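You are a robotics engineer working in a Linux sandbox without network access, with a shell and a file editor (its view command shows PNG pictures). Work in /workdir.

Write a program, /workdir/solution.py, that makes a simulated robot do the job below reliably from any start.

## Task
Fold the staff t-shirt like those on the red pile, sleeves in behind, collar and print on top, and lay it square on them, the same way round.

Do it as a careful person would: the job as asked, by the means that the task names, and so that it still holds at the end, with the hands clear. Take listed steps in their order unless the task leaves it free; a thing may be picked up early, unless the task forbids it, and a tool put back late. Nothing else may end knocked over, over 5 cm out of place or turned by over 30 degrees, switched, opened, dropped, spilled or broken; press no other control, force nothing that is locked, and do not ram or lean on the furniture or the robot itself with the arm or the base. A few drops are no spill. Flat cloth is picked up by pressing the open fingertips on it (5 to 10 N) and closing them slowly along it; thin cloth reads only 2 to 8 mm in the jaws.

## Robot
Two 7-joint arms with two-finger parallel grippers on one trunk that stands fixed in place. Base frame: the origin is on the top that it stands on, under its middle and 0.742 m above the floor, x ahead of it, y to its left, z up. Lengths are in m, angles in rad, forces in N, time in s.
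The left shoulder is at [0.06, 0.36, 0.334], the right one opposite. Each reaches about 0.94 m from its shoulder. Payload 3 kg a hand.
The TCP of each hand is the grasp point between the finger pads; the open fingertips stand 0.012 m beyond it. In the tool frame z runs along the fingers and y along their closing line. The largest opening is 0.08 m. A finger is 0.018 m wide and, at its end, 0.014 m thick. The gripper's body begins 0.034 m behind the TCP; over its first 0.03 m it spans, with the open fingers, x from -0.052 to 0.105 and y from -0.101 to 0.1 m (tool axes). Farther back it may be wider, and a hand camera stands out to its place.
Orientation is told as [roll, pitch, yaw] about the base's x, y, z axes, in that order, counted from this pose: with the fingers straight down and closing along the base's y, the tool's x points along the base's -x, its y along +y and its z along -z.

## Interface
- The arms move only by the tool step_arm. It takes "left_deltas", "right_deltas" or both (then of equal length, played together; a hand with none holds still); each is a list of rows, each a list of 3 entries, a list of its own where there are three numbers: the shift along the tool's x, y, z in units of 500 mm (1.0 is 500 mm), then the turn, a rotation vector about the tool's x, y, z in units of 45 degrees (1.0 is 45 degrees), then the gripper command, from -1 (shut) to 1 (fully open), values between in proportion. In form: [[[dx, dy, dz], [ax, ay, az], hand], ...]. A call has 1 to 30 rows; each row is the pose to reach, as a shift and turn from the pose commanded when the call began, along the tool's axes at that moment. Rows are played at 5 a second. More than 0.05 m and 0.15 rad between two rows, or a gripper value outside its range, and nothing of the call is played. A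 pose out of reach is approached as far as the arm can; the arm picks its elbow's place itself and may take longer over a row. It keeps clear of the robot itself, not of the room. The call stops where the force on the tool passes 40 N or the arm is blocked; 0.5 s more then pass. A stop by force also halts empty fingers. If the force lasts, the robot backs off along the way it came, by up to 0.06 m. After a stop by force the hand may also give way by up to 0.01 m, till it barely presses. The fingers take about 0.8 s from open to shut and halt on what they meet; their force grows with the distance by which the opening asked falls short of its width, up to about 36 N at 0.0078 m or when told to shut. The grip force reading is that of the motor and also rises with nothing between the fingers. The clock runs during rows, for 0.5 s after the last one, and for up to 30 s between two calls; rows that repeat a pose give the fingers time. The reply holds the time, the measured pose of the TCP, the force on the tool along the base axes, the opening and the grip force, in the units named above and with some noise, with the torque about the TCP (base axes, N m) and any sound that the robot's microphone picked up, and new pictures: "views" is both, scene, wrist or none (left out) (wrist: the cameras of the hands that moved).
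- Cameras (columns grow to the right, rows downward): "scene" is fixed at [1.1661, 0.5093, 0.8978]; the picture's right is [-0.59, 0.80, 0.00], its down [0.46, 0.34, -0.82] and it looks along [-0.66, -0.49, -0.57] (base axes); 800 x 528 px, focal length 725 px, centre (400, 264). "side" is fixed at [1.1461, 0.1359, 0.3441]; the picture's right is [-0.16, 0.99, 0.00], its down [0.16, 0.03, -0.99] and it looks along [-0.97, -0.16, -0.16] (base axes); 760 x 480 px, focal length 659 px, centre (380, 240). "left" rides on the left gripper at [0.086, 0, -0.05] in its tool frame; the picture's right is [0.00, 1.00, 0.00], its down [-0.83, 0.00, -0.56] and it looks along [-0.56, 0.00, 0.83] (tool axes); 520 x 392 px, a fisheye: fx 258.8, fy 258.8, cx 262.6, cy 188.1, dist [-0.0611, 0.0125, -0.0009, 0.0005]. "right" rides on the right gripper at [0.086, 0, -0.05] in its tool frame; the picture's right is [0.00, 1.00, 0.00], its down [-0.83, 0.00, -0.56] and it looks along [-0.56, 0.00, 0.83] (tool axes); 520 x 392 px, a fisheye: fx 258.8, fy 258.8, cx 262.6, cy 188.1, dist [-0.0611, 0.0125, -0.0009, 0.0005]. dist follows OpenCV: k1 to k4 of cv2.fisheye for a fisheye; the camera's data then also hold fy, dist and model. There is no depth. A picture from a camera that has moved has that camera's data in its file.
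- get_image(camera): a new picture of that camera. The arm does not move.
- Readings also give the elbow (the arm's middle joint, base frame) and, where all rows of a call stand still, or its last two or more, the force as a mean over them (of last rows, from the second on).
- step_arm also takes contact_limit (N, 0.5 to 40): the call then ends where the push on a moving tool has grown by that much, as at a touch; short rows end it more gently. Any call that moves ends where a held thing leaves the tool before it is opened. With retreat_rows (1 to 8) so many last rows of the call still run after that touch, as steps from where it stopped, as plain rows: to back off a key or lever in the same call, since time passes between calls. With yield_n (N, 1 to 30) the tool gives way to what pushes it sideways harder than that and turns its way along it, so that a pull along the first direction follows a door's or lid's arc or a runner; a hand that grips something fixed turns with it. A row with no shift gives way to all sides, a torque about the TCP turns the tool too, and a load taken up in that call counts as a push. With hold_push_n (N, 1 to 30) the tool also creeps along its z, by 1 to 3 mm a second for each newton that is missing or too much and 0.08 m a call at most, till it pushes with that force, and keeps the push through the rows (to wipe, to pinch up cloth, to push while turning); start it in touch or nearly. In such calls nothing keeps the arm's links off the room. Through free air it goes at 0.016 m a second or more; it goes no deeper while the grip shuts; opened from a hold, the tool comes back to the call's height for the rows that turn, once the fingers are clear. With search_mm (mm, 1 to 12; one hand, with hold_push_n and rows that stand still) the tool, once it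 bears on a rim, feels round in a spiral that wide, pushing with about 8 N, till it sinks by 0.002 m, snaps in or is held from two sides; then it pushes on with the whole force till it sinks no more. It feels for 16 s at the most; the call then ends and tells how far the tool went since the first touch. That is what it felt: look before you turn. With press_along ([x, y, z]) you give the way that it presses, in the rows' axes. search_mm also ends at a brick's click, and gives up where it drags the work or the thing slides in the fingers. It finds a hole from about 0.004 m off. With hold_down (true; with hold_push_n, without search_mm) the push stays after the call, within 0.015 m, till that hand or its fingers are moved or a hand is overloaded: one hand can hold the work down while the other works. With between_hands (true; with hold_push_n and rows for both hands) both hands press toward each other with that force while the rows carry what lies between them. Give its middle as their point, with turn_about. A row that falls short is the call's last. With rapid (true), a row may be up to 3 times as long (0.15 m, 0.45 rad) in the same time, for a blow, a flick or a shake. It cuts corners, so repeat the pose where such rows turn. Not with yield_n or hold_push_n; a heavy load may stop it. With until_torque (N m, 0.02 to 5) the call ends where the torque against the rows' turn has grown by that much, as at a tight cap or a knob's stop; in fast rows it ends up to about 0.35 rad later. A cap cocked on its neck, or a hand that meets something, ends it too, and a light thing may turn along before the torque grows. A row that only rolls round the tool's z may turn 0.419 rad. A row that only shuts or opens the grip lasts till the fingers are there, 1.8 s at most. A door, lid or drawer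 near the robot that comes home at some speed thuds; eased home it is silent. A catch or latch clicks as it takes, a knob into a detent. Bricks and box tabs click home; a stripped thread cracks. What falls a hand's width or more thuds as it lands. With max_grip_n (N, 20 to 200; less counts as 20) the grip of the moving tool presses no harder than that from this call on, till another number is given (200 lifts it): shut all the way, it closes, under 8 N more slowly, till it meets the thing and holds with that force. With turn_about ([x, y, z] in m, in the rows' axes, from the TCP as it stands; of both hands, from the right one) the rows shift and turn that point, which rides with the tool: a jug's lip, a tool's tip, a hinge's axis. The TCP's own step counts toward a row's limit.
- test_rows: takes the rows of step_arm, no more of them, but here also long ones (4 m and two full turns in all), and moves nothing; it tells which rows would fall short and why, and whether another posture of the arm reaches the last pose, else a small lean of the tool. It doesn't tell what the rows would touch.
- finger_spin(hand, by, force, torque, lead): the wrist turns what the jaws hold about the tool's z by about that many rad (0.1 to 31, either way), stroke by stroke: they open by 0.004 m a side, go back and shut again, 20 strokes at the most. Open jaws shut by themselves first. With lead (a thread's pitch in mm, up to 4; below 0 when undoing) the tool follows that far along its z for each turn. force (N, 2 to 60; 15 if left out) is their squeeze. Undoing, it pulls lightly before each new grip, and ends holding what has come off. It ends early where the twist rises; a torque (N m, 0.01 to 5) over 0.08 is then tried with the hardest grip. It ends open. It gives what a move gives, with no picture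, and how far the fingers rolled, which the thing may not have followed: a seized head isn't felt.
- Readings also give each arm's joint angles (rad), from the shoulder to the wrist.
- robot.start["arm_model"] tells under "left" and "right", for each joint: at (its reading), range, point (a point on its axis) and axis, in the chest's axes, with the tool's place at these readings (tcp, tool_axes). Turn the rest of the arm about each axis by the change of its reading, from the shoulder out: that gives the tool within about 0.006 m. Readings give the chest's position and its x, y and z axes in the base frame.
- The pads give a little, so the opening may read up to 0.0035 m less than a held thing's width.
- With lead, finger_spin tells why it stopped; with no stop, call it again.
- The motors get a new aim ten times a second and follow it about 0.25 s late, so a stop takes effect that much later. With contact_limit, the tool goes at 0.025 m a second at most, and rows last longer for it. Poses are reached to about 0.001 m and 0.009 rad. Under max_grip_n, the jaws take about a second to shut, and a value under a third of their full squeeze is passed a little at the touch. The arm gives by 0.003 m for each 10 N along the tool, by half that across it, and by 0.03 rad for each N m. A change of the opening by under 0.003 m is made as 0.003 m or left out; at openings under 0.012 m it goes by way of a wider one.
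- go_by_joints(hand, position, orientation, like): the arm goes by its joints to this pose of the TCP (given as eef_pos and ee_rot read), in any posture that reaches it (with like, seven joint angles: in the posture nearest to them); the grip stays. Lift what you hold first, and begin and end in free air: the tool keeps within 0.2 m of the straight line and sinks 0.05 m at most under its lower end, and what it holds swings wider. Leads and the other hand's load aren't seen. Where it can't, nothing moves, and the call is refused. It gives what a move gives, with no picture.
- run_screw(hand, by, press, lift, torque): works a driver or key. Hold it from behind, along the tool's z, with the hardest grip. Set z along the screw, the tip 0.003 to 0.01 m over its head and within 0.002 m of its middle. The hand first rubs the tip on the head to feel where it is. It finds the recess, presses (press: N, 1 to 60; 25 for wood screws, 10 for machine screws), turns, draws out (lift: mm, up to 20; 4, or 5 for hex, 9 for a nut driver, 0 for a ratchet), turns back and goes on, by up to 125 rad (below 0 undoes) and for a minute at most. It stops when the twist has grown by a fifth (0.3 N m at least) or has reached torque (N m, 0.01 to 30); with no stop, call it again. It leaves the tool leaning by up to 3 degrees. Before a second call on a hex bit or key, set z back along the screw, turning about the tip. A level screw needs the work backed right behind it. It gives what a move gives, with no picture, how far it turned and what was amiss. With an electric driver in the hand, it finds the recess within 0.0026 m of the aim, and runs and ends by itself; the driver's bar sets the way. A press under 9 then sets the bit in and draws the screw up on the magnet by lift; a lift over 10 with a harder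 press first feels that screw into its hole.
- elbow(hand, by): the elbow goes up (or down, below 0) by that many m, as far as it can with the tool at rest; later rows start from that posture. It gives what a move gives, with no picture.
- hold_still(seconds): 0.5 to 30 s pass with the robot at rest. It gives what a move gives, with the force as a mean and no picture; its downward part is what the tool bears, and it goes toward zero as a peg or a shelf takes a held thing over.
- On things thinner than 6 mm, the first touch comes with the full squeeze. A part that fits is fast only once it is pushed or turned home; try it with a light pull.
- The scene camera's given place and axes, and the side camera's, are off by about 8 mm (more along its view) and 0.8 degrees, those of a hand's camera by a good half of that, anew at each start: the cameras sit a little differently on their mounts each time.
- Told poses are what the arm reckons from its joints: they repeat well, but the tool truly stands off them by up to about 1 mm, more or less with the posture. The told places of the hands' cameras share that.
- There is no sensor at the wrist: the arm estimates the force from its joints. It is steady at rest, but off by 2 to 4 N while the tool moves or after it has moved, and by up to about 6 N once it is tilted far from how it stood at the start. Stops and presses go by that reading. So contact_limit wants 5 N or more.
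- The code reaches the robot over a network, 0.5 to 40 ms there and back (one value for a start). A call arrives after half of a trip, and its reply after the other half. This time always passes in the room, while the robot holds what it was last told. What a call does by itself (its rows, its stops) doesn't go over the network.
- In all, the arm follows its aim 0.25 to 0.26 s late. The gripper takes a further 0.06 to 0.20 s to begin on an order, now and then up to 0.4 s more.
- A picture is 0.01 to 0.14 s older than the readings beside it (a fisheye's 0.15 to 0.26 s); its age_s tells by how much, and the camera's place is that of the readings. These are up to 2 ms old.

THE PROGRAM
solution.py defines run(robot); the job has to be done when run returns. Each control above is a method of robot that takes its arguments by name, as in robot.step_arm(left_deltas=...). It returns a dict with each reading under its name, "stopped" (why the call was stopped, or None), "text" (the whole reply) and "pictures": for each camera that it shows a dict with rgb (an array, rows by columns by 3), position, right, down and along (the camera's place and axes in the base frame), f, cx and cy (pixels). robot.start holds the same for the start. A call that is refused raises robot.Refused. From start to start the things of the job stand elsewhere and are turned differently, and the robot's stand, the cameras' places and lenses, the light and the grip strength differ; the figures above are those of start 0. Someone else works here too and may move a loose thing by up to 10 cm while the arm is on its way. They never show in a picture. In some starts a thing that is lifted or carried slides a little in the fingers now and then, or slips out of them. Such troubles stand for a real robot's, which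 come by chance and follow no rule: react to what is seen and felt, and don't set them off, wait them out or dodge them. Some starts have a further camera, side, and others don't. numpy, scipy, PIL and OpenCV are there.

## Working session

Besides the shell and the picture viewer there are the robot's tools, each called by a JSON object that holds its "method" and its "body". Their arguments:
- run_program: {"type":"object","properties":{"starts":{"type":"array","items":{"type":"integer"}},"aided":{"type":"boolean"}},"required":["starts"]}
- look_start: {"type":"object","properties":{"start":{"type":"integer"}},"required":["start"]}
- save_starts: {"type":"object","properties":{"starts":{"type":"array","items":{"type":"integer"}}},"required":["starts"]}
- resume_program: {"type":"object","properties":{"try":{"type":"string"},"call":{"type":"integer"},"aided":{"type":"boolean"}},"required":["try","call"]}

Start 0 reads:
time_s: 0.0
left_eef_pos: [0.5124, 0.3061, 0.345]
left_ee_rot: [0.002, 0.0, -0.002]
left_force: [0.0, 0.0, 0.0]
left_torque: [0.0, 0.0, 0.0]
left_gripper_width: 0.0799
left_grip_force: 0.1
left_joint angles: [0.021, -0.286, 0.091, 2.347, 0.026, 1.08, 0.096]
left_elbow: [0.0489, 0.3528, 0.6601]
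right_eef_pos: [0.6624, -0.184, 0.3627]
right_ee_rot: [0.0, 0.0, 0.0]
right_force: [0.0, 0.0, 0.0]
right_torque: [0.0, 0.0, 0.0]
right_gripper_width: 0.0799
right_grip_force: 0.1
right_joint angles: [0.209, 0.225, 0.082, 1.696, -0.019, 1.22, 0.298]
right_elbow: [0.206, -0.322, 0.6241]
chest position: [0.0001, 0.0001, 0.334]
chest axes: [[1.0, -0.0004, 0.0], [0.0004, 1.0, 0.0], [0.0, 0.0, 1.0]]
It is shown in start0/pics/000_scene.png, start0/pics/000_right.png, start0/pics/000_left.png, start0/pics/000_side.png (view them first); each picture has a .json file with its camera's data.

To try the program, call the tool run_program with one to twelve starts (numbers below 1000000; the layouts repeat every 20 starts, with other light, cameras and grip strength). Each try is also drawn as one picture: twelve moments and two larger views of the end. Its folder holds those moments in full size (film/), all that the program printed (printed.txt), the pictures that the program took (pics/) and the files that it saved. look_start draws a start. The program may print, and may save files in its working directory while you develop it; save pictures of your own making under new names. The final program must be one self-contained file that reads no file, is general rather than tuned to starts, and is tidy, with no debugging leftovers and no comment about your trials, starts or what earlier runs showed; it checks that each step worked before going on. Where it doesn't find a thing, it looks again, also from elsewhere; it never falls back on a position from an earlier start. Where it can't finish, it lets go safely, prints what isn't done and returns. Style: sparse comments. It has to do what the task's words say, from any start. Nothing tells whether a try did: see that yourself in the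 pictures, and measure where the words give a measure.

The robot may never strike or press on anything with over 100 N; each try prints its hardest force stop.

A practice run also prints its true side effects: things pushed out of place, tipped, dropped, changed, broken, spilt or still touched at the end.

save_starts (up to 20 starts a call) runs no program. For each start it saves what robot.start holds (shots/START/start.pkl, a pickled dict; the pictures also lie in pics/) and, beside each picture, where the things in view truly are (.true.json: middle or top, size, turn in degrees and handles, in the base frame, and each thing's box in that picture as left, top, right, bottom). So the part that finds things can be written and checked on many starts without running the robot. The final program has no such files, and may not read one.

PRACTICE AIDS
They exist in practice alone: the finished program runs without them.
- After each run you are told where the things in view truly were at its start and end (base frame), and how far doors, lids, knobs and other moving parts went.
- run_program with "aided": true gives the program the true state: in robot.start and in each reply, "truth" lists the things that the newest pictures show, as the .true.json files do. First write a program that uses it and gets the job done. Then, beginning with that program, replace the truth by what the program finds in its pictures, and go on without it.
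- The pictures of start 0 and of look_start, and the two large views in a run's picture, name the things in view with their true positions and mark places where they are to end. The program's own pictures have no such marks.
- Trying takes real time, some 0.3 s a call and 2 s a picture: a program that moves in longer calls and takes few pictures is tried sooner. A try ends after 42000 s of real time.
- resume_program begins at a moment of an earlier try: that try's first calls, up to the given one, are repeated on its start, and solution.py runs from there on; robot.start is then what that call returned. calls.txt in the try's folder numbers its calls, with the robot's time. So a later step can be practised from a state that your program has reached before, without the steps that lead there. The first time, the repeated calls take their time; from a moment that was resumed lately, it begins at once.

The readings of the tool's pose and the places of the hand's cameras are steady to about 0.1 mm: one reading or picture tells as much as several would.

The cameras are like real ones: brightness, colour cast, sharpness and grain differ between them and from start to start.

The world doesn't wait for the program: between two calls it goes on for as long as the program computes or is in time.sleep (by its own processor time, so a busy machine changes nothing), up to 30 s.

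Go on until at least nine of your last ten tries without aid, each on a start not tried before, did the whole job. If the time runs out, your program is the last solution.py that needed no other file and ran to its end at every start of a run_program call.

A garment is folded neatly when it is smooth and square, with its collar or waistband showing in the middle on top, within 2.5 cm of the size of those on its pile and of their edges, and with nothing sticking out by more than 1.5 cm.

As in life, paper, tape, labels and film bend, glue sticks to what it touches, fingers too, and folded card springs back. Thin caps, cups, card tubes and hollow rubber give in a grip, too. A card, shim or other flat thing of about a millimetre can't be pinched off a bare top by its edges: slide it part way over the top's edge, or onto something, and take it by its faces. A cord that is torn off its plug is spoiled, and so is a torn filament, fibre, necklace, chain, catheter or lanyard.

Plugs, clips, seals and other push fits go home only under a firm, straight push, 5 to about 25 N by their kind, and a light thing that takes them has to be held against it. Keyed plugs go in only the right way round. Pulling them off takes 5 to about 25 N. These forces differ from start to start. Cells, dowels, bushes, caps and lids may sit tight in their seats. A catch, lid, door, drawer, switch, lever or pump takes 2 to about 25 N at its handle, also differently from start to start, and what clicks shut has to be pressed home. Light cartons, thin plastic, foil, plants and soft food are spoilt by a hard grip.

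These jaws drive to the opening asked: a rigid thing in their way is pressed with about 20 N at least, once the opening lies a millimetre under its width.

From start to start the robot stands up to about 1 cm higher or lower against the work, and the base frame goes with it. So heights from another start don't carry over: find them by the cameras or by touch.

```bash
cd /workdir; ls -laR . | head -50; cat start0/pics/*.json; nproc; free -g
```

```text
.:
total 16
drwxr-xr-x  4 agent agent 4096 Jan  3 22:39 .
drwxr-xr-x 22 root  root  4096 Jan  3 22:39 ..
drwxr-xr-x  2 agent agent 4096 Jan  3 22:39 pics
drwxr-xr-x  3 agent agent 4096 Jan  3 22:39 start0

./pics:
total 8
drwxr-xr-x 2 agent agent 4096 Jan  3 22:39 .
drwxr-xr-x 4 agent agent 4096 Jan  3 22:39 ..

./start0:
total 12
drwxr-xr-x 3 agent agent 4096 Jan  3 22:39 .
drwxr-xr-x 4 agent agent 4096 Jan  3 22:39 ..
drwxr-xr-x 2 agent agent 4096 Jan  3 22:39 pics

./start0/pics:
total 1900
drwxr-xr-x 2 agent agent   4096 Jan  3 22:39 .
drwxr-xr-x 3 agent agent   4096 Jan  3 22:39 ..
-rw-r--r-- 1 agent agent    270 Jan  1  1970 000_left.json
-rw-r--r-- 1 agent agent 301249 Jan  1  1970 000_left.png
-rw-r--r-- 1 agent agent    273 Jan  1  1970 000_right.json
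-rw-r--r-- 1 agent agent 325121 Jan  1  1970 000_right.png
-rw-r--r-- 1 agent agent    198 Jan  1  1970 000_scene.json
-rw-r--r-- 1 agent agent 700049 Jan  1  1970 000_scene.png
-rw-r--r-- 1 agent agent    197 Jan  1  1970 000_side.json
-rw-r--r-- 1 agent agent 586990 Jan  1  1970 000_side.png
{"position": [0.4247, 0.3056, 0.3969], "right": [0.0005, 1.0, 0.0044], "down": [0.827, -0.0029, 0.5621], "along": [0.5621, 0.0034, -0.827], "f": 258.8, "cx": 262.6, "cy": 188.1, "fy": 258.8, "dist": [-0.0611, 0.0125, -0.0009, 0.0005], "model": "fisheye", "age_s": 0.178}{"position": [0.5743, -0.1839, 0.4134], "right": [0.0002, 1.0, 0.0024], "down": [0.8266, -0.0016, 0.5628], "along": [0.5628, 0.0018, -0.8266], "f": 258.8, "cx": 262.6, "cy": 188.1, "fy": 258.8, "dist": [-0.0611, 0.0125, -0.0009, 0.0005], "model": "fisheye", "age_s": 0.171}{"position": [1.1661, 0.5093, 0.8978], "right": [-0.5937, 0.8047, 0.0], "down": [0.4555, 0.3361, -0.8244], "along": [-0.6633, -0.4894, -0.5661], "f": 725.3, "cx": 400.0, "cy": 264.0, "age_s": 0.108}{"position": [1.1461, 0.1359, 0.3441], "right": [-0.1609, 0.987, 0.0], "down": [0.1562, 0.0255, -0.9874], "along": [-0.9745, -0.1589, -0.1582], "f": 659.4, "cx": 380.0, "cy": 240.0, "age_s": 0.085}2
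               total        used        free      shared  buff/cache   available
Mem:               3           0           3           0           0           3
Swap:              0           0           0
```

View /workdir/start0/pics/000_scene.png

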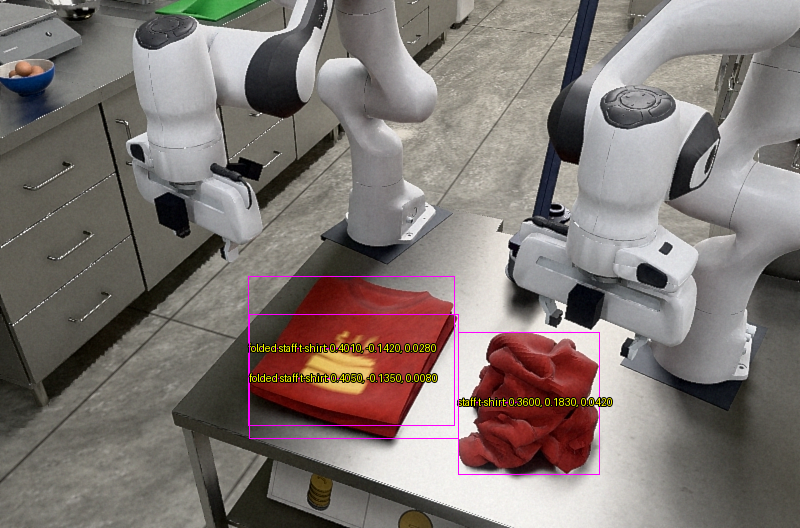

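View /workdir/start0/pics/000_right.png

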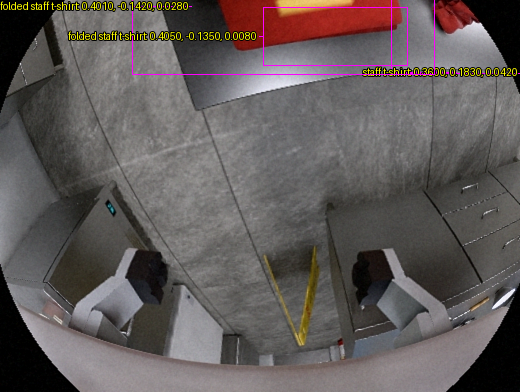

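View /workdir/start0/pics/000_left.png

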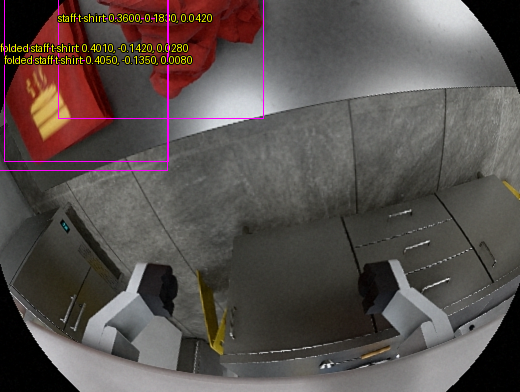

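View /workdir/start0/pics/000_side.png

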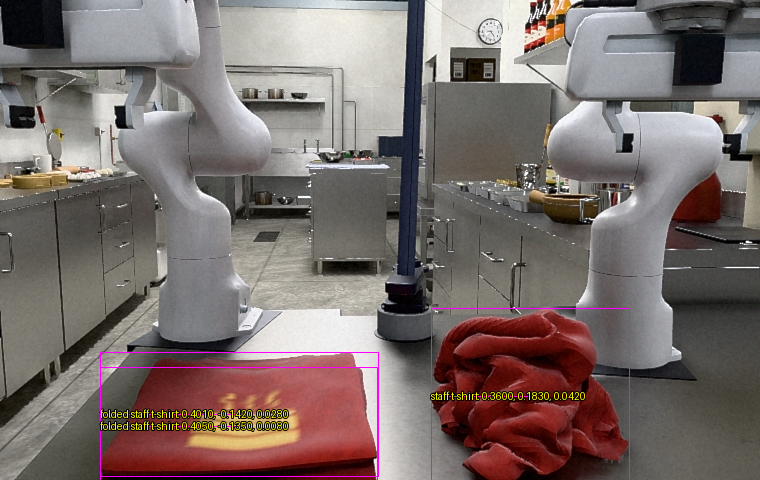

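{"method": "save_starts", "body": {"starts": [0,1,2,3,4,5,6,7,8,9,10,11,12,13,14,15,16,17,18,19]}}

```text
shots/0: start.pkl, pics/000_scene.true.json, pics/000_right.true.json, pics/000_left.true.json, pics/000_side.true.json
shots/1: start.pkl, pics/000_scene.true.json, pics/000_right.true.json, pics/000_left.true.json, pics/000_side.true.json
shots/2: start.pkl, pics/000_scene.true.json, pics/000_right.true.json, pics/000_left.true.json, pics/000_side.true.json
shots/3: start.pkl, pics/000_scene.true.json, pics/000_right.true.json, pics/000_left.true.json, pics/000_side.true.json
shots/4: start.pkl, pics/000_scene.true.json, pics/000_right.true.json, pics/000_left.true.json, pics/000_side.true.json
shots/5: start.pkl, pics/000_scene.true.json, pics/000_right.true.json, pics/000_left.true.json, pics/000_side.true.json
shots/6: start.pkl, pics/000_scene.true.json, pics/000_right.true.json, pics/000_left.true.json, pics/000_side.true.json
shots/7: start.pkl, pics/000_scene.true.json, pics/000_right.true.json, pics/000_left.true.json, pics/000_side.true.json
shots/8: start.pkl, pics/000_scene.true.json, pics/000_right.true.json, pics/000_left.true.json, pics/000_side.true.json
shots/9: start.pkl, pics/000_scene.true.json, pics/000_right.true.json, pics/000_left.true.json, pics/000_side.true.json
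shots/10: start.pkl, pics/000_scene.true.json, pics/000_right.true.json, pics/000_left.true.json, pics/000_side.true.json
shots/11: start.pkl, pics/000_scene.true.json, pics/000_right.true.json, pics/000_left.true.json, pics/000_side.true.json
shots/12: start.pkl, pics/000_scene.true.json, pics/000_right.true.json, pics/000_left.true.json, pics/000_side.true.json
shots/13: start.pkl, pics/000_scene.true.json, pics/000_right.true.json, pics/000_left.true.json, pics/000_side.true.json
shots/14: start.pkl, pics/000_scene.true.json, pics/000_right.true.json, pics/000_left.true.json, pics/000_side.true.json
shots/15: start.pkl, pics/000_scene.true.json, pics/000_right.true.json, pics/000_left.true.json, pics/000_side.true.json
shots/16: start.pkl, pics/000_scene.true.json, pics/000_right.true.json, pics/000_left.true.json, pics/000_side.true.json
shots/17: start.pkl, pics/000_scene.true.json, pics/000_right.true.json, pics/000_left.true.json, pics/000_side.true.json
shots/18: start.pkl, pics/000_scene.true.json, pics/000_right.true.json, pics/000_left.true.json, pics/000_side.true.json
shots/19: start.pkl, pics/000_scene.true.json, pics/000_right.true.json, pics/000_left.true.json, pics/000_side.true.json
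```

```bash
cd /workdir; ls shots/0 shots/0/pics shots/1/pics; cat shots/0/pics/000_scene.true.json; echo; python3 -c "
import pickle,json
d=pickle.load(open('shots/0/start.pkl','rb'))
for k,v in d.items():
    if k!='pictures': print(k,repr(v))
for k,v in d['pictures'].items():
    print(k,{a:b for a,b in v.items() if a!='rgb'})
for i in range(20):
    print(i, open(f'shots/{i}/pics/000_scene.true.json').read())
"; python3 -V; pip list 2>/dev/null; which gcc g++ cc clang tcc
```

```text
shots/0:
pics
start.pkl

shots/0/pics:
000_left.json
000_left.png
000_left.true.json
000_right.json
000_right.png
000_right.true.json
000_scene.json
000_scene.png
000_scene.true.json
000_side.json
000_side.png
000_side.true.json

shots/1/pics:
000_left.json
000_left.png
000_left.true.json
000_right.json
000_right.png
000_right.true.json
000_scene.json
000_scene.png
000_scene.true.json
000_side.json
000_side.png
000_side.true.json
{"time_s": 0.0, "things": [{"name": "staff t-shirt", "centre": [0.36, 0.183, 0.042], "corners": [[0.272, 0.227, 0.06], [0.313, 0.078, 0.001], [0.517, 0.154, 0.005], [0.404, 0.306, 0.008]], "top_z": 0.142, "own_corners": [[0.391, 0.094, 0.003], [0.339, 0.189, 0.0], [0.502, 0.135, 0.01], [0.319, 0.101, -0.001]], "lies_open": 0.12, "neck": [0.365, 0.297, 0.003], "box": [458, 332, 599, 474]}, {"name": "folded staff t-shirt", "centre": [0.401, -0.142, 0.028], "size": [0.286, 0.372, 0.02], "yaw": 107.0, "tilt": 0, "foot_top_z": [0.018, 0.037], "box": [248, 276, 454, 425]}, {"name": "folded staff t-shirt", "centre": [0.405, -0.135, 0.008], "size": [0.286, 0.372, 0.02], "yaw": 104.0, "tilt": 0, "foot_top_z": [-0.002, 0.018], "box": [249, 314, 458, 438]}]}
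stopped None
text 'time_s: 0.0\nleft_eef_pos: [0.5124, 0.3061, 0.345]\nleft_ee_rot: [0.002, 0.0, -0.002]\nleft_force: [0.0, 0.0, 0.0]\nleft_torque: [0.0, 0.0, 0.0]\nleft_gripper_width: 0.0799\nleft_grip_force: 0.1\nleft_joint angles: [0.021, -0.286, 0.091, 2.347, 0.026, 1.08, 0.096]\nleft_elbow: [0.0489, 0.3528, 0.6601]\nright_eef_pos: [0.6624, -0.184, 0.3627]\nright_ee_rot: [0.0, 0.0, 0.0]\nright_force: [0.0, 0.0, 0.0]\nright_torque: [0.0, 0.0, 0.0]\nright_gripper_width: 0.0799\nright_grip_force: 0.1\nright_joint angles: [0.209, 0.225, 0.082, 1.696, -0.019, 1.22, 0.298]\nright_elbow: [0.206, -0.322, 0.6241]\nchest position: [0.0001, 0.0001, 0.334]\nchest axes: [[1.0, -0.0004, 0.0], [0.0004, 1.0, 0.0], [0.0, 0.0, 1.0]]'
time_s 0.0
left_eef_pos [0.5124, 0.3061, 0.345]
left_ee_rot [0.002, 0.0, -0.002]
left_force [0.0, 0.0, 0.0]
left_torque [0.0, 0.0, 0.0]
left_gripper_width 0.0799
left_grip_force 0.1
left_joint angles [0.021, -0.286, 0.091, 2.347, 0.026, 1.08, 0.096]
left_elbow [0.0489, 0.3528, 0.6601]
right_eef_pos [0.6624, -0.184, 0.3627]
right_ee_rot [0.0, 0.0, 0.0]
right_force [0.0, 0.0, 0.0]
right_torque [0.0, 0.0, 0.0]
right_gripper_width 0.0799
right_grip_force 0.1
right_joint angles [0.209, 0.225, 0.082, 1.696, -0.019, 1.22, 0.298]
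right_elbow [0.206, -0.322, 0.6241]
chest position [0.0001, 0.0001, 0.334]
chest axes [[1.0, -0.0004, 0.0], [0.0004, 1.0, 0.0], [0.0, 0.0, 1.0]]
arm_model {'left': {'at': [0.02164, -0.28711, 0.09146, 2.34729, 0.0267, 1.08106, 0.09634], 'range': [[-2.86234, 2.86234], [-1.72788, 1.72788], [-2.86234, 2.86234], [0.10472, 3.03687], [-2.86234, 2.86234], [-0.57596, 3.12414], [-3.64774, 2.07694]], 'point': [[0.06, 0.36, 0.0], [0.06, 0.36, 0.0], [-0.0294, 0.3619, 0.3031], [0.0492, 0.3527, 0.3264], [0.4248, 0.3143, 0.2182], [0.4248, 0.3143, 0.2182], [0.5123, 0.306, 0.1112]], 'axis': [[0.0, 0.0, -1.0], [0.0216, 0.9998, 0.0], [0.283, -0.0061, -0.9591], [0.1091, 0.9937, 0.0258], [-0.8781, 0.0841, 0.4711], [0.0966, 0.9953, 0.0023], [0.0006, -0.0024, 1.0]], 'slides': [False, False, False, False, False, False, False], 'tcp': [0.5123, 0.3063, 0.0112], 'tool_axes': [[-1.0, 0.0005, 0.0006], [0.0005, 1.0, 0.0024], [-0.0006, 0.0024, -1.0]]}, 'right': {'at': [0.20979, 0.22445, 0.08273, 1.69716, -0.01955, 1.22033, 0.29758], 'range': [[-2.86234, 2.86234], [-1.72788, 1.72788], [-2.86234, 2.86234], [0.10472, 3.03687], [-2.86234, 2.86234], [-0.57596, 3.12414], [-3.64774, 2.07694]], 'point': [[0.06, -0.36, 0.0], [0.06, -0.36, 0.0], [0.1288, -0.3454, 0.3081], [0.2058, -0.322, 0.2898], [0.5782, -0.2096, 0.2357], [0.5782, -0.2096, 0.2357], [0.6624, -0.1838, 0.1287]], 'axis': [[0.0, 0.0, 1.0], [-0.2082, 0.9781, 0.0], [0.2177, 0.0463, 0.9749], [-0.2864, 0.9579, 0.0184], [0.8982, 0.2751, -0.3428], [-0.2929, 0.9562, 0.0], [0.0005, 0.0001, -1.0]], 'slides': [False, False, False, False, False, False, False], 'tcp': [0.6624, -0.1838, 0.0287], 'tool_axes': [[-1.0, 0.0004, -0.0005], [0.0004, 1.0, 0.0001], [0.0005, 0.0001, -1.0]]}}
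scene {'position': array([1.1661, 0.5093, 0.8978]), 'right': array([-0.5937,  0.8047,  0.    ]), 'down': array([ 0.4555,  0.3361, -0.8244]), 'along': array([-0.6633, -0.4894, -0.5661]), 'f': 725.3, 'cx': 400.0, 'cy': 264.0, 'age_s': 0.108}
right {'position': array([ 0.5743, -0.1839,  0.4134]), 'right': array([2.0e-04, 1.0e+00, 2.4e-03]), 'down': array([ 0.8266, -0.0016,  0.5628]), 'along': array([ 0.5628,  0.0018, -0.8266]), 'f': 258.8, 'cx': 262.6, 'cy': 188.1, 'fy': 258.8, 'dist': array([-0.0611,  0.0125, -0.0009,  0.0005]), 'model': 'fisheye', 'age_s': 0.171}
left {'position': array([0.4247, 0.3056, 0.3969]), 'right': array([5.0e-04, 1.0e+00, 4.4e-03]), 'down': array([ 0.827 , -0.0029,  0.5621]), 'along': array([ 0.5621,  0.0034, -0.827 ]), 'f': 258.8, 'cx': 262.6, 'cy': 188.1, 'fy': 258.8, 'dist': array([-0.0611,  0.0125, -0.0009,  0.0005]), 'model': 'fisheye', 'age_s': 0.178}
side {'position': array([1.1461, 0.1359, 0.3441]), 'right': array([-0.1609,  0.987 ,  0.    ]), 'down': array([ 0.1562,  0.0255, -0.9874]), 'along': array([-0.9745, -0.1589, -0.1582]), 'f': 659.4, 'cx': 380.0, 'cy': 240.0, 'age_s': 0.085}
0 {"time_s": 0.0, "things": [{"name": "staff t-shirt", "centre": [0.36, 0.183, 0.042], "corners": [[0.272, 0.227, 0.06], [0.313, 0.078, 0.001], [0.517, 0.154, 0.005], [0.404, 0.306, 0.008]], "top_z": 0.142, "own_corners": [[0.391, 0.094, 0.003], [0.339, 0.189, 0.0], [0.502, 0.135, 0.01], [0.319, 0.101, -0.001]], "lies_open": 0.12, "neck": [0.365, 0.297, 0.003], "box": [458, 332, 599, 474]}, {"name": "folded staff t-shirt", "centre": [0.401, -0.142, 0.028], "size": [0.286, 0.372, 0.02], "yaw": 107.0, "tilt": 0, "foot_top_z": [0.018, 0.037], "box": [248, 276, 454, 425]}, {"name": "folded staff t-shirt", "centre": [0.405, -0.135, 0.008], "size": [0.286, 0.372, 0.02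], "yaw": 104.0, "tilt": 0, "foot_top_z": [-0.002, 0.018], "box": [249, 314, 458, 438]}]}
1 {"time_s": 0.0, "things": [{"name": "staff t-shirt", "centre": [0.405, 0.124, 0.038], "corners": [[0.257, 0.184, 0.002], [0.337, 0.013, 0.005], [0.483, 0.063, 0.056], [0.472, 0.217, -0.003]], "top_z": 0.139, "own_corners": [[0.393, 0.218, -0.001], [0.424, 0.114, -0.004], [0.276, 0.199, 0.006], [0.462, 0.196, -0.005]], "lies_open": 0.12, "neck": [0.377, 0.013, -0.001], "box": [338, 339, 513, 485]}, {"name": "folded staff t-shirt", "centre": [0.348, -0.193, 0.024], "size": [0.286, 0.372, 0.02], "yaw": 82.0, "tilt": 0, "foot_top_z": [0.014, 0.034], "box": [141, 381, 336, 528]}, {"name": "folded staff t-shirt", "centre": [0.355, -0.188, 0.004], "size": [0.286, 0.372, 0.02], "yaw": 79.0, "tilt": 0, "foot_top_z": [-0.006, 0.014], "box": [275, 393, 330, 516]}]}
2 {"time_s": 0.0, "things": [{"name": "staff t-shirt", "centre": [0.311, 0.008, 0.043], "corners": [[0.167, -0.061, 0.006], [0.347, -0.117, 0.009], [0.408, 0.024, 0.06], [0.288, 0.121, 0.002]], "top_z": 0.143, "own_corners": [[0.233, 0.062, 0.004], [0.331, 0.015, 0.001], [0.168, -0.036, 0.011], [0.297, 0.098, 0.0]], "lies_open": 0.12, "neck": [0.374, -0.088, 0.004], "box": [442, 326, 639, 478]}, {"name": "folded staff t-shirt", "centre": [0.545, -0.277, 0.028], "size": [0.286, 0.372, 0.02], "yaw": 153.0, "tilt": 0, "foot_top_z": [0.019, 0.038], "box": [194, 471, 486, 528]}, {"name": "folded staff t-shirt", "centre": [0.542, -0.27, 0.009], "size": [0.286, 0.372, 0.02], "yaw": 150.0, "tilt": 0, "foot_top_z": [-0.001, 0.019]}]}
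3 {"time_s": 0.0, "things": [{"name": "staff t-shirt", "centre": [0.412, 0.079, 0.038], "corners": [[0.258, 0.121, 0.002], [0.359, -0.04, 0.005], [0.497, 0.029, 0.056], [0.468, 0.18, -0.003]], "top_z": 0.139, "own_corners": [[0.389, 0.171, -0.001], [0.433, 0.072, -0.004], [0.275, 0.138, 0.006], [0.46, 0.157, -0.004]], "lies_open": 0.12, "neck": [0.398, -0.034, -0.001], "box": [465, 344, 649, 483]}, {"name": "folded staff t-shirt", "centre": [0.36, -0.266, 0.024], "size": [0.286, 0.372, 0.02], "yaw": 89.0, "tilt": 0, "foot_top_z": [0.014, 0.034], "box": [185, 364, 459, 528]}, {"name": "folded staff t-shirt", "centre": [0.365, -0.26, 0.004], "size": [0.286, 0.372, 0.02], "yaw": 86.0, "tilt": 0, "foot_top_z": [-0.005, 0.014], "box": [382, 378, 414, 442]}]}
4 {"time_s": 0.0, "things": [{"name": "staff t-shirt", "centre": [0.311, -0.072, 0.041], "corners": [[0.212, -0.071, 0.059], [0.315, -0.187, 0.0], [0.465, -0.028, 0.004], [0.296, 0.058, 0.007]], "top_z": 0.141, "own_corners": [[0.378, -0.138, 0.002], [0.29, -0.076, -0.001], [0.459, -0.052, 0.009], [0.31, -0.163, -0.002]], "lies_open": 0.12, "neck": [0.265, 0.033, 0.002], "box": [387, 305, 577, 470]}, {"name": "folded staff t-shirt", "centre": [0.505, -0.331, 0.027], "size": [0.286, 0.372, 0.02], "yaw": 145.0, "tilt": 0, "foot_top_z": [0.017, 0.036], "box": [251, 485, 570, 528]}, {"name": "folded staff t-shirt", "centre": [0.503, -0.323, 0.007], "size": [0.286, 0.372, 0.02], "yaw": 142.0, "tilt": 0, "foot_top_z": [-0.003, 0.017], "box": [560, 503, 572, 528]}]}
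5 {"time_s": 0.0, "things": [{"name": "staff t-shirt", "centre": [0.421, -0.047, 0.037], "corners": [[0.27, -0.098, 0.0], [0.442, -0.176, 0.003], [0.52, -0.042, 0.054], [0.412, 0.068, -0.004]], "top_z": 0.137, "own_corners": [[0.351, 0.016, -0.002], [0.443, -0.042, -0.006], [0.274, -0.074, 0.004], [0.418, 0.045, -0.006]], "lies_open": 0.12, "neck": [0.472, -0.149, -0.002], "box": [210, 227, 399, 447]}, {"name": "folded staff t-shirt", "centre": [0.56, -0.357, 0.022], "size": [0.286, 0.372, 0.02], "yaw": 132.0, "tilt": 0, "foot_top_z": [0.012, 0.032], "box": [405, 178, 619, 434]}, {"name": "folded staff t-shirt", "centre": [0.56, -0.349, 0.003], "size": [0.286, 0.372, 0.02], "yaw": 130.0, "tilt": 0, "foot_top_z": [-0.007, 0.013], "box": [403, 237, 576, 439]}]}
6 {"time_s": 0.0, "things": [{"name": "staff t-shirt", "centre": [0.391, 0.128, 0.034], "corners": [[0.234, 0.153, -0.002], [0.35, 0.004, 0.001], [0.481, 0.086, 0.052], [0.437, 0.234, -0.007]], "top_z": 0.135, "own_corners": [[0.359, 0.216, -0.005], [0.413, 0.122, -0.008], [0.249, 0.172, 0.002], [0.431, 0.21, -0.008]], "lies_open": 0.12, "neck": [0.389, 0.013, -0.005], "box": [473, 334, 622, 444]}, {"name": "folded staff t-shirt", "centre": [0.381, -0.168, 0.02], "size": [0.286, 0.372, 0.02], "yaw": 103.0, "tilt": 0, "foot_top_z": [0.01, 0.03], "box": [270, 346, 512, 523]}, {"name": "folded staff t-shirt", "centre": [0.385, -0.161, 0.0], "size": [0.286, 0.372, 0.02], "yaw": 100.0, "tilt": 0, "foot_top_z": [-0.009, 0.01], "box": [303, 453, 515, 528]}]}
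7 {"time_s": 0.0, "things": [{"name": "staff t-shirt", "centre": [0.398, -0.067, 0.041], "corners": [[0.3, -0.077, 0.059], [0.414, -0.181, 0.0], [0.546, -0.007, 0.004], [0.369, 0.061, 0.007]], "top_z": 0.142, "own_corners": [[0.471, -0.126, 0.002], [0.377, -0.073, -0.001], [0.543, -0.031, 0.009], [0.406, -0.158, -0.002]], "lies_open": 0.12, "neck": [0.341, 0.033, 0.002], "box": [405, 288, 600, 455]}, {"name": "folded staff t-shirt", "centre": [0.58, -0.358, 0.027], "size": [0.286, 0.372, 0.02], "yaw": 155.0, "tilt": 0, "foot_top_z": [0.017, 0.036], "box": [258, 474, 553, 528]}, {"name": "folded staff t-shirt", "centre": [0.577, -0.35, 0.007], "size": [0.286, 0.372, 0.02], "yaw": 152.0, "tilt": 0, "foot_top_z": [-0.003, 0.017]}]}
8 {"time_s": 0.0, "things": [{"name": "staff t-shirt", "centre": [0.376, 0.064, 0.035], "corners": [[0.293, 0.116, 0.053], [0.318, -0.036, -0.006], [0.529, 0.02, -0.001], [0.432, 0.182, 0.002]], "top_z": 0.136, "own_corners": [[0.398, -0.028, -0.004], [0.356, 0.072, -0.007], [0.512, 0.002, 0.003], [0.327, -0.013, -0.008]], "lies_open": 0.12, "neck": [0.393, 0.177, -0.004], "box": [367, 335, 534, 500]}, {"name": "folded staff t-shirt", "centre": [0.399, -0.299, 0.021], "size": [0.286, 0.372, 0.02], "yaw": 89.0, "tilt": 0, "foot_top_z": [0.011, 0.031], "box": [191, 235, 422, 394]}, {"name": "folded staff t-shirt", "centre": [0.404, -0.293, 0.001], "size": [0.286, 0.372, 0.02], "yaw": 87.0, "tilt": 0, "foot_top_z": [-0.009, 0.011], "box": [193, 308, 422, 405]}]}
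9 {"time_s": 0.0, "things": [{"name": "staff t-shirt", "centre": [0.424, 0.104, 0.038], "corners": [[0.283, 0.179, 0.002], [0.345, 0.0, 0.005], [0.495, 0.035, 0.056], [0.501, 0.19, -0.003]], "top_z": 0.139, "own_corners": [[0.421, 0.198, -0.001], [0.442, 0.092, -0.004], [0.303, 0.192, 0.006], [0.488, 0.169, -0.004]], "lies_open": 0.12, "neck": [0.384, -0.004, -0.001], "box": [464, 378, 583, 503]}, {"name": "folded staff t-shirt", "centre": [0.355, -0.214, 0.024], "size": [0.286, 0.372, 0.02], "yaw": 81.0, "tilt": 0, "foot_top_z": [0.014, 0.034], "box": [252, 269, 466, 465]}, {"name": "folded staff t-shirt", "centre": [0.361, -0.209, 0.004], "size": [0.286, 0.372, 0.02], "yaw": 79.0, "tilt": 0, "foot_top_z": [-0.005, 0.014], "box": [253, 329, 468, 476]}]}
10 {"time_s": 0.0, "things": [{"name": "staff t-shirt", "centre": [0.314, 0.011, 0.04], "corners": [[0.17, -0.058, 0.004], [0.351, -0.115, 0.007], [0.412, 0.027, 0.058], [0.291, 0.123, 0.0]], "top_z": 0.141, "own_corners": [[0.237, 0.065, 0.001], [0.335, 0.018, -0.002], [0.172, -0.034, 0.008], [0.3, 0.101, -0.002]], "lies_open": 0.12, "neck": [0.377, -0.085, 0.001], "box": [386, 278, 568, 431]}, {"name": "folded staff t-shirt", "centre": [0.54, -0.328, 0.026], "size": [0.286, 0.372, 0.02], "yaw": 136.0, "tilt": 0, "foot_top_z": [0.016, 0.036], "box": [283, 502, 600, 528]}, {"name": "folded staff t-shirt", "centre": [0.539, -0.32, 0.007], "size": [0.286, 0.372, 0.02], "yaw": 134.0, "tilt": 0, "foot_top_z": [-0.003, 0.016]}]}
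11 {"time_s": 0.0, "things": [{"name": "staff t-shirt", "centre": [0.383, 0.114, 0.038], "corners": [[0.295, 0.159, 0.056], [0.335, 0.01, -0.003], [0.54, 0.085, 0.002], [0.428, 0.237, 0.005]], "top_z": 0.139, "own_corners": [[0.414, 0.025, -0.001], [0.362, 0.12, -0.004], [0.525, 0.066, 0.006], [0.341, 0.033, -0.005]], "lies_open": 0.12, "neck": [0.389, 0.229, -0.001], "box": [493, 348, 682, 528]}, {"name": "folded staff t-shirt", "centre": [0.383, -0.163, 0.024], "size": [0.286, 0.372, 0.02], "yaw": 105.0, "tilt": 0, "foot_top_z": [0.014, 0.034], "box": [251, 327, 502, 528]}, {"name": "folded staff t-shirt", "centre": [0.387, -0.156, 0.004], "size": [0.286, 0.372, 0.02], "yaw": 102.0, "tilt": 0, "foot_top_z": [-0.006, 0.014], "box": [448, 346, 480, 462]}]}
12 {"time_s": 0.0, "things": [{"name": "staff t-shirt", "centre": [0.333, 0.055, 0.038], "corners": [[0.196, -0.027, 0.001], [0.381, -0.066, 0.004], [0.428, 0.081, 0.055], [0.299, 0.166, -0.003]], "top_z": 0.138, "own_corners": [[0.25, 0.102, -0.001], [0.353, 0.065, -0.004], [0.195, -0.002, 0.006], [0.31, 0.144, -0.005]], "lies_open": 0.12, "neck": [0.405, -0.034, -0.001], "box": [326, 346, 470, 489]}, {"name": "folded staff t-shirt", "centre": [0.595, -0.189, 0.024], "size": [0.286, 0.372, 0.02], "yaw": 155.0, "tilt": 0, "foot_top_z": [0.014, 0.033], "box": [63, 296, 290, 454]}, {"name": "folded staff t-shirt", "centre": [0.592, -0.182, 0.004], "size": [0.286, 0.372, 0.02], "yaw": 152.0, "tilt": 0, "foot_top_z": [-0.006, 0.014], "box": [66, 317, 297, 468]}]}
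13 {"time_s": 0.0, "things": [{"name": "staff t-shirt", "centre": [0.396, 0.184, 0.034], "corners": [[0.242, 0.228, -0.002], [0.34, 0.066, 0.001], [0.479, 0.132, 0.052], [0.453, 0.284, -0.007]], "top_z": 0.135, "own_corners": [[0.374, 0.276, -0.005], [0.416, 0.176, -0.008], [0.259, 0.245, 0.002], [0.445, 0.261, -0.008]], "lies_open": 0.12, "neck": [0.38, 0.071, -0.005], "box": [492, 404, 669, 528]}, {"name": "folded staff t-shirt", "centre": [0.359, -0.103, 0.02], "size": [0.286, 0.372, 0.02], "yaw": 98.0, "tilt": 0, "foot_top_z": [0.01, 0.03], "box": [241, 305, 487, 528]}, {"name": "folded staff t-shirt", "centre": [0.363, -0.097, 0.0], "size": [0.286, 0.372, 0.02], "yaw": 95.0, "tilt": 0, "foot_top_z": [-0.009, 0.01], "box": [242, 348, 493, 528]}]}
14 {"time_s": 0.0, "things": [{"name": "staff t-shirt", "centre": [0.352, 0.025, 0.039], "corners": [[0.201, -0.027, 0.002], [0.373, -0.104, 0.005], [0.451, 0.029, 0.056], [0.343, 0.139, -0.002]], "top_z": 0.139, "own_corners": [[0.282, 0.088, 0.0], [0.373, 0.03, -0.003], [0.205, -0.002, 0.007], [0.349, 0.116, -0.004]], "lies_open": 0.12, "neck": [0.403, -0.078, 0.0], "box": [362, 293, 531, 433]}, {"name": "folded staff t-shirt", "centre": [0.531, -0.281, 0.024], "size": [0.286, 0.372, 0.02], "yaw": 147.0, "tilt": 0, "foot_top_z": [0.015, 0.034], "box": [256, 441, 593, 528]}, {"name": "folded staff t-shirt", "centre": [0.53, -0.273, 0.005], "size": [0.286, 0.372, 0.02], "yaw": 144.0, "tilt": 0, "foot_top_z": [-0.005, 0.015]}]}
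15 {"time_s": 0.0, "things": [{"name": "staff t-shirt", "centre": [0.374, 0.199, 0.035], "corners": [[0.218, 0.229, -0.001], [0.329, 0.076, 0.002], [0.462, 0.154, 0.053], [0.423, 0.303, -0.005]], "top_z": 0.136, "own_corners": [[0.345, 0.288, -0.004], [0.395, 0.192, -0.007], [0.233, 0.248, 0.003], [0.417, 0.28, -0.007]], "lies_open": 0.12, "neck": [0.368, 0.085, -0.004], "box": [461, 339, 657, 487]}, {"name": "folded staff t-shirt", "centre": [0.329, -0.141, 0.021], "size": [0.286, 0.372, 0.02], "yaw": 117.0, "tilt": 0, "foot_top_z": [0.011, 0.031], "box": [129, 358, 481, 528]}, {"name": "folded staff t-shirt", "centre": [0.331, -0.133, 0.002], "size": [0.286, 0.372, 0.02], "yaw": 115.0, "tilt": 0, "foot_top_z": [-0.008, 0.011], "box": [189, 475, 487, 528]}]}
16 {"time_s": 0.0, "things": [{"name": "staff t-shirt", "centre": [0.303, 0.069, 0.041], "corners": [[0.169, -0.019, 0.005], [0.356, -0.051, 0.008], [0.397, 0.098, 0.059], [0.265, 0.178, 0.0]], "top_z": 0.142, "own_corners": [[0.219, 0.112, 0.002], [0.322, 0.079, -0.001], [0.167, 0.006, 0.009], [0.277, 0.157, -0.001]], "lies_open": 0.12, "neck": [0.378, -0.017, 0.002], "box": [230, 177, 384, 327]}, {"name": "folded staff t-shirt", "centre": [0.558, -0.231, 0.027], "size": [0.286, 0.372, 0.02], "yaw": 157.0, "tilt": 0, "foot_top_z": [0.017, 0.037], "box": [449, 256, 685, 486]}, {"name": "folded staff t-shirt", "centre": [0.555, -0.224, 0.007], "size": [0.286, 0.372, 0.02], "yaw": 154.0, "tilt": 0, "foot_top_z": [-0.002, 0.017], "box": [439, 286, 669, 491]}]}
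17 {"time_s": 0.0, "things": [{"name": "staff t-shirt", "centre": [0.3, -0.039, 0.036], "corners": [[0.202, -0.055, 0.053], [0.322, -0.152, -0.005], [0.444, 0.029, -0.001], [0.264, 0.087, 0.002]], "top_z": 0.136, "own_corners": [[0.377, -0.094, -0.003], [0.279, -0.046, -0.006], [0.443, 0.004, 0.004], [0.313, -0.129, -0.007]], "lies_open": 0.12, "neck": [0.238, 0.057, -0.003], "box": [471, 317, 671, 519]}, {"name": "folded staff t-shirt", "centre": [0.515, -0.348, 0.021], "size": [0.286, 0.372, 0.02], "yaw": 131.0, "tilt": 0, "foot_top_z": [0.012, 0.031], "box": [244, 475, 410, 528]}, {"name": "folded staff t-shirt", "centre": [0.515, -0.34, 0.002], "size": [0.286, 0.372, 0.02], "yaw": 129.0, "tilt": 0, "foot_top_z": [-0.008, 0.012]}]}
18 {"time_s": 0.0, "things": [{"name": "staff t-shirt", "centre": [0.444, 0.007, 0.037], "corners": [[0.285, -0.013, 0.001], [0.439, -0.123, 0.004], [0.541, -0.008, 0.055], [0.457, 0.122, -0.004]], "top_z": 0.138, "own_corners": [[0.387, 0.083, -0.002], [0.466, 0.008, -0.005], [0.294, 0.009, 0.005], [0.459, 0.097, -0.005]], "lies_open": 0.12, "neck": [0.474, -0.103, -0.002], "box": [500, 328, 679, 475]}, {"name": "folded staff t-shirt", "centre": [0.515, -0.31, 0.023], "size": [0.286, 0.372, 0.02], "yaw": 128.0, "tilt": 0, "foot_top_z": [0.013, 0.033], "box": [305, 446, 630, 528]}, {"name": "folded staff t-shirt", "centre": [0.516, -0.301, 0.003], "size": [0.286, 0.372, 0.02], "yaw": 126.0, "tilt": 0, "foot_top_z": [-0.006, 0.013], "box": [629, 515, 636, 528]}]}
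19 {"time_s": 0.0, "things": [{"name": "staff t-shirt", "centre": [0.495, 0.132, 0.043], "corners": [[0.352, 0.204, 0.006], [0.418, 0.027, 0.009], [0.568, 0.065, 0.06], [0.57, 0.22, 0.002]], "top_z": 0.143, "own_corners": [[0.491, 0.227, 0.004], [0.514, 0.121, 0.001], [0.373, 0.218, 0.011], [0.558, 0.199, 0.0]], "lies_open": 0.12, "neck": [0.458, 0.024, 0.004], "box": [333, 371, 516, 528]}, {"name": "folded staff t-shirt", "centre": [0.357, -0.151, 0.028], "size": [0.286, 0.372, 0.02], "yaw": 90.0, "tilt": 0, "foot_top_z": [0.019, 0.038], "box": [77, 311, 318, 528]}, {"name": "folded staff t-shirt", "centre": [0.362, -0.145, 0.009], "size": [0.286, 0.372, 0.02], "yaw": 88.0, "tilt": 0, "foot_top_z": [-0.001, 0.019], "box": [279, 327, 314, 509]}]}
Python 3.13.15which: no gcc in (/usr/local/sbin:/usr/local/bin:/usr/sbin:/usr/bin:/sbin:/bin)
which: no g++ in (/usr/local/sbin:/usr/local/bin:/usr/sbin:/usr/bin:/sbin:/bin)
which: no cc in (/usr/local/sbin:/usr/local/bin:/usr/sbin:/usr/bin:/sbin:/bin)
which: no clang in (/usr/local/sbin:/usr/local/bin:/usr/sbin:/usr/bin:/sbin:/bin)
which: no tcc in (/usr/local/sbin:/usr/local/bin:/usr/sbin:/usr/bin:/sbin:/bin)
```

```bash
cd /workdir; mkdir -p v; python3 -c "
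import pickle,numpy as np,cv2
for b in range(0,20,6):
  ims=[]
  for i in range(b,b+6):
    d=pickle.load(open(f'shots/{i%20}/start.pkl','rb'))
    im=d['pictures']['scene']['rgb'][...,::-1].copy()
    print(i,im.shape,list(d['pictures']),d['pictures']['scene']['position'],d['pictures']['scene']['f'],d['pictures'].get('side',{}).get('position'))
    im=cv2.resize(im,(800,528))
    cv2.putText(im,str(i),(10,30),0,1,(0,255,0),2)
    ims.append(im)
  cv2.imwrite(f'v/m{b}.jpg',np.vstack([np.hstack(ims[j:j+2]) for j in (0,2,4)]))
"
```

```text
0 (528, 800, 3) ['scene', 'right', 'left', 'side'] [1.1661 0.5093 0.8978] 725.3 [1.1461 0.1359 0.3441]
1 (528, 800, 3) ['scene', 'right', 'left', 'side'] [ 0.8605 -0.282   0.8644] 725.3 [1.016  0.8045 0.6803]
2 (528, 800, 3) ['scene', 'right', 'left', 'side'] [ 0.9289 -0.2862  0.6233] 725.3 [0.367  0.5602 0.479 ]
3 (528, 800, 3) ['scene', 'right', 'left', 'side'] [ 1.0398 -0.4004  0.7077] 725.3 [0.2827 0.6254 0.3805]
4 (528, 800, 3) ['scene', 'right', 'left', 'side'] [ 0.8551 -0.6227  0.6085] 725.3 [ 1.123  -0.0997  0.3354]
5 (528, 800, 3) ['scene', 'right', 'left', 'side'] [-0.0263 -0.3075  0.8054] 715.8 [ 1.0551 -0.3677  0.4797]
6 (528, 800, 3) ['scene', 'right', 'left', 'side'] [ 1.2557 -0.3675  0.8092] 725.3 [0.9601 0.2685 0.3285]
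7 (528, 800, 3) ['scene', 'right', 'left', 'side'] [ 0.8608 -0.6188  0.6697] 725.3 [0.8409 0.8226 0.4376]
8 (528, 800, 3) ['scene', 'right', 'left', 'side'] [0.9056 0.5428 0.8924] 725.3 [ 1.0954 -0.1905  0.4499]
9 (528, 800, 3) ['scene', 'right', 'left', 'side'] [1.002  0.0531 1.1562] 725.3 [ 1.0442 -0.3044  0.4254]
10 (528, 800, 3) ['scene', 'right', 'left', 'side'] [ 0.7978 -0.616   0.663 ] 725.3 [1.0744 0.0596 0.3708]
11 (528, 800, 3) ['scene', 'right', 'left', 'side'] [ 0.9487 -0.0637  0.7984] 725.3 [0.8627 0.862  0.5764]
12 (528, 800, 3) ['scene', 'right', 'left', 'side'] [0.623  0.7206 0.8116] 725.3 [ 0.9439 -0.5023  0.3577]
13 (528, 800, 3) ['scene', 'right', 'left', 'side'] [0.8991 0.1079 0.8391] 725.3 [ 1.048  -0.4013  0.4789]
14 (528, 800, 3) ['scene', 'right', 'left', 'side'] [ 0.8688 -0.7161  0.6025] 725.3 [0.9427 0.4263 0.4194]
15 (528, 800, 3) ['scene', 'right', 'left', 'side'] [ 0.9772 -0.2345  0.6263] 725.3 [0.6271 0.656  0.3384]
16 (528, 800, 3) ['scene', 'right', 'left', 'side'] [ 0.1663 -0.7134  0.7777] 725.3 [0.7986 0.4002 0.5143]
17 (528, 800, 3) ['scene', 'right', 'left', 'side'] [ 0.865  -0.3782  0.6856] 725.3 [0.872  0.267  0.4651]
18 (528, 800, 3) ['scene', 'right', 'left', 'side'] [ 0.868  -0.6341  0.6863] 725.3 [0.8418 0.7511 0.5293]
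19 (528, 800, 3) ['scene', 'right', 'left', 'side'] [8.609e-01 3.000e-04 8.936e-01] 725.3 [0.7575 1.0571 0.6719]
20 (528, 800, 3) ['scene', 'right', 'left', 'side'] [1.1661 0.5093 0.8978] 725.3 [1.1461 0.1359 0.3441]
21 (528, 800, 3) ['scene', 'right', 'left', 'side'] [ 0.8605 -0.282   0.8644] 725.3 [1.016  0.8045 0.6803]
22 (528, 800, 3) ['scene', 'right', 'left', 'side'] [ 0.9289 -0.2862  0.6233] 725.3 [0.367  0.5602 0.479 ]
23 (528, 800, 3) ['scene', 'right', 'left', 'side'] [ 1.0398 -0.4004  0.7077] 725.3 [0.2827 0.6254 0.3805]
```

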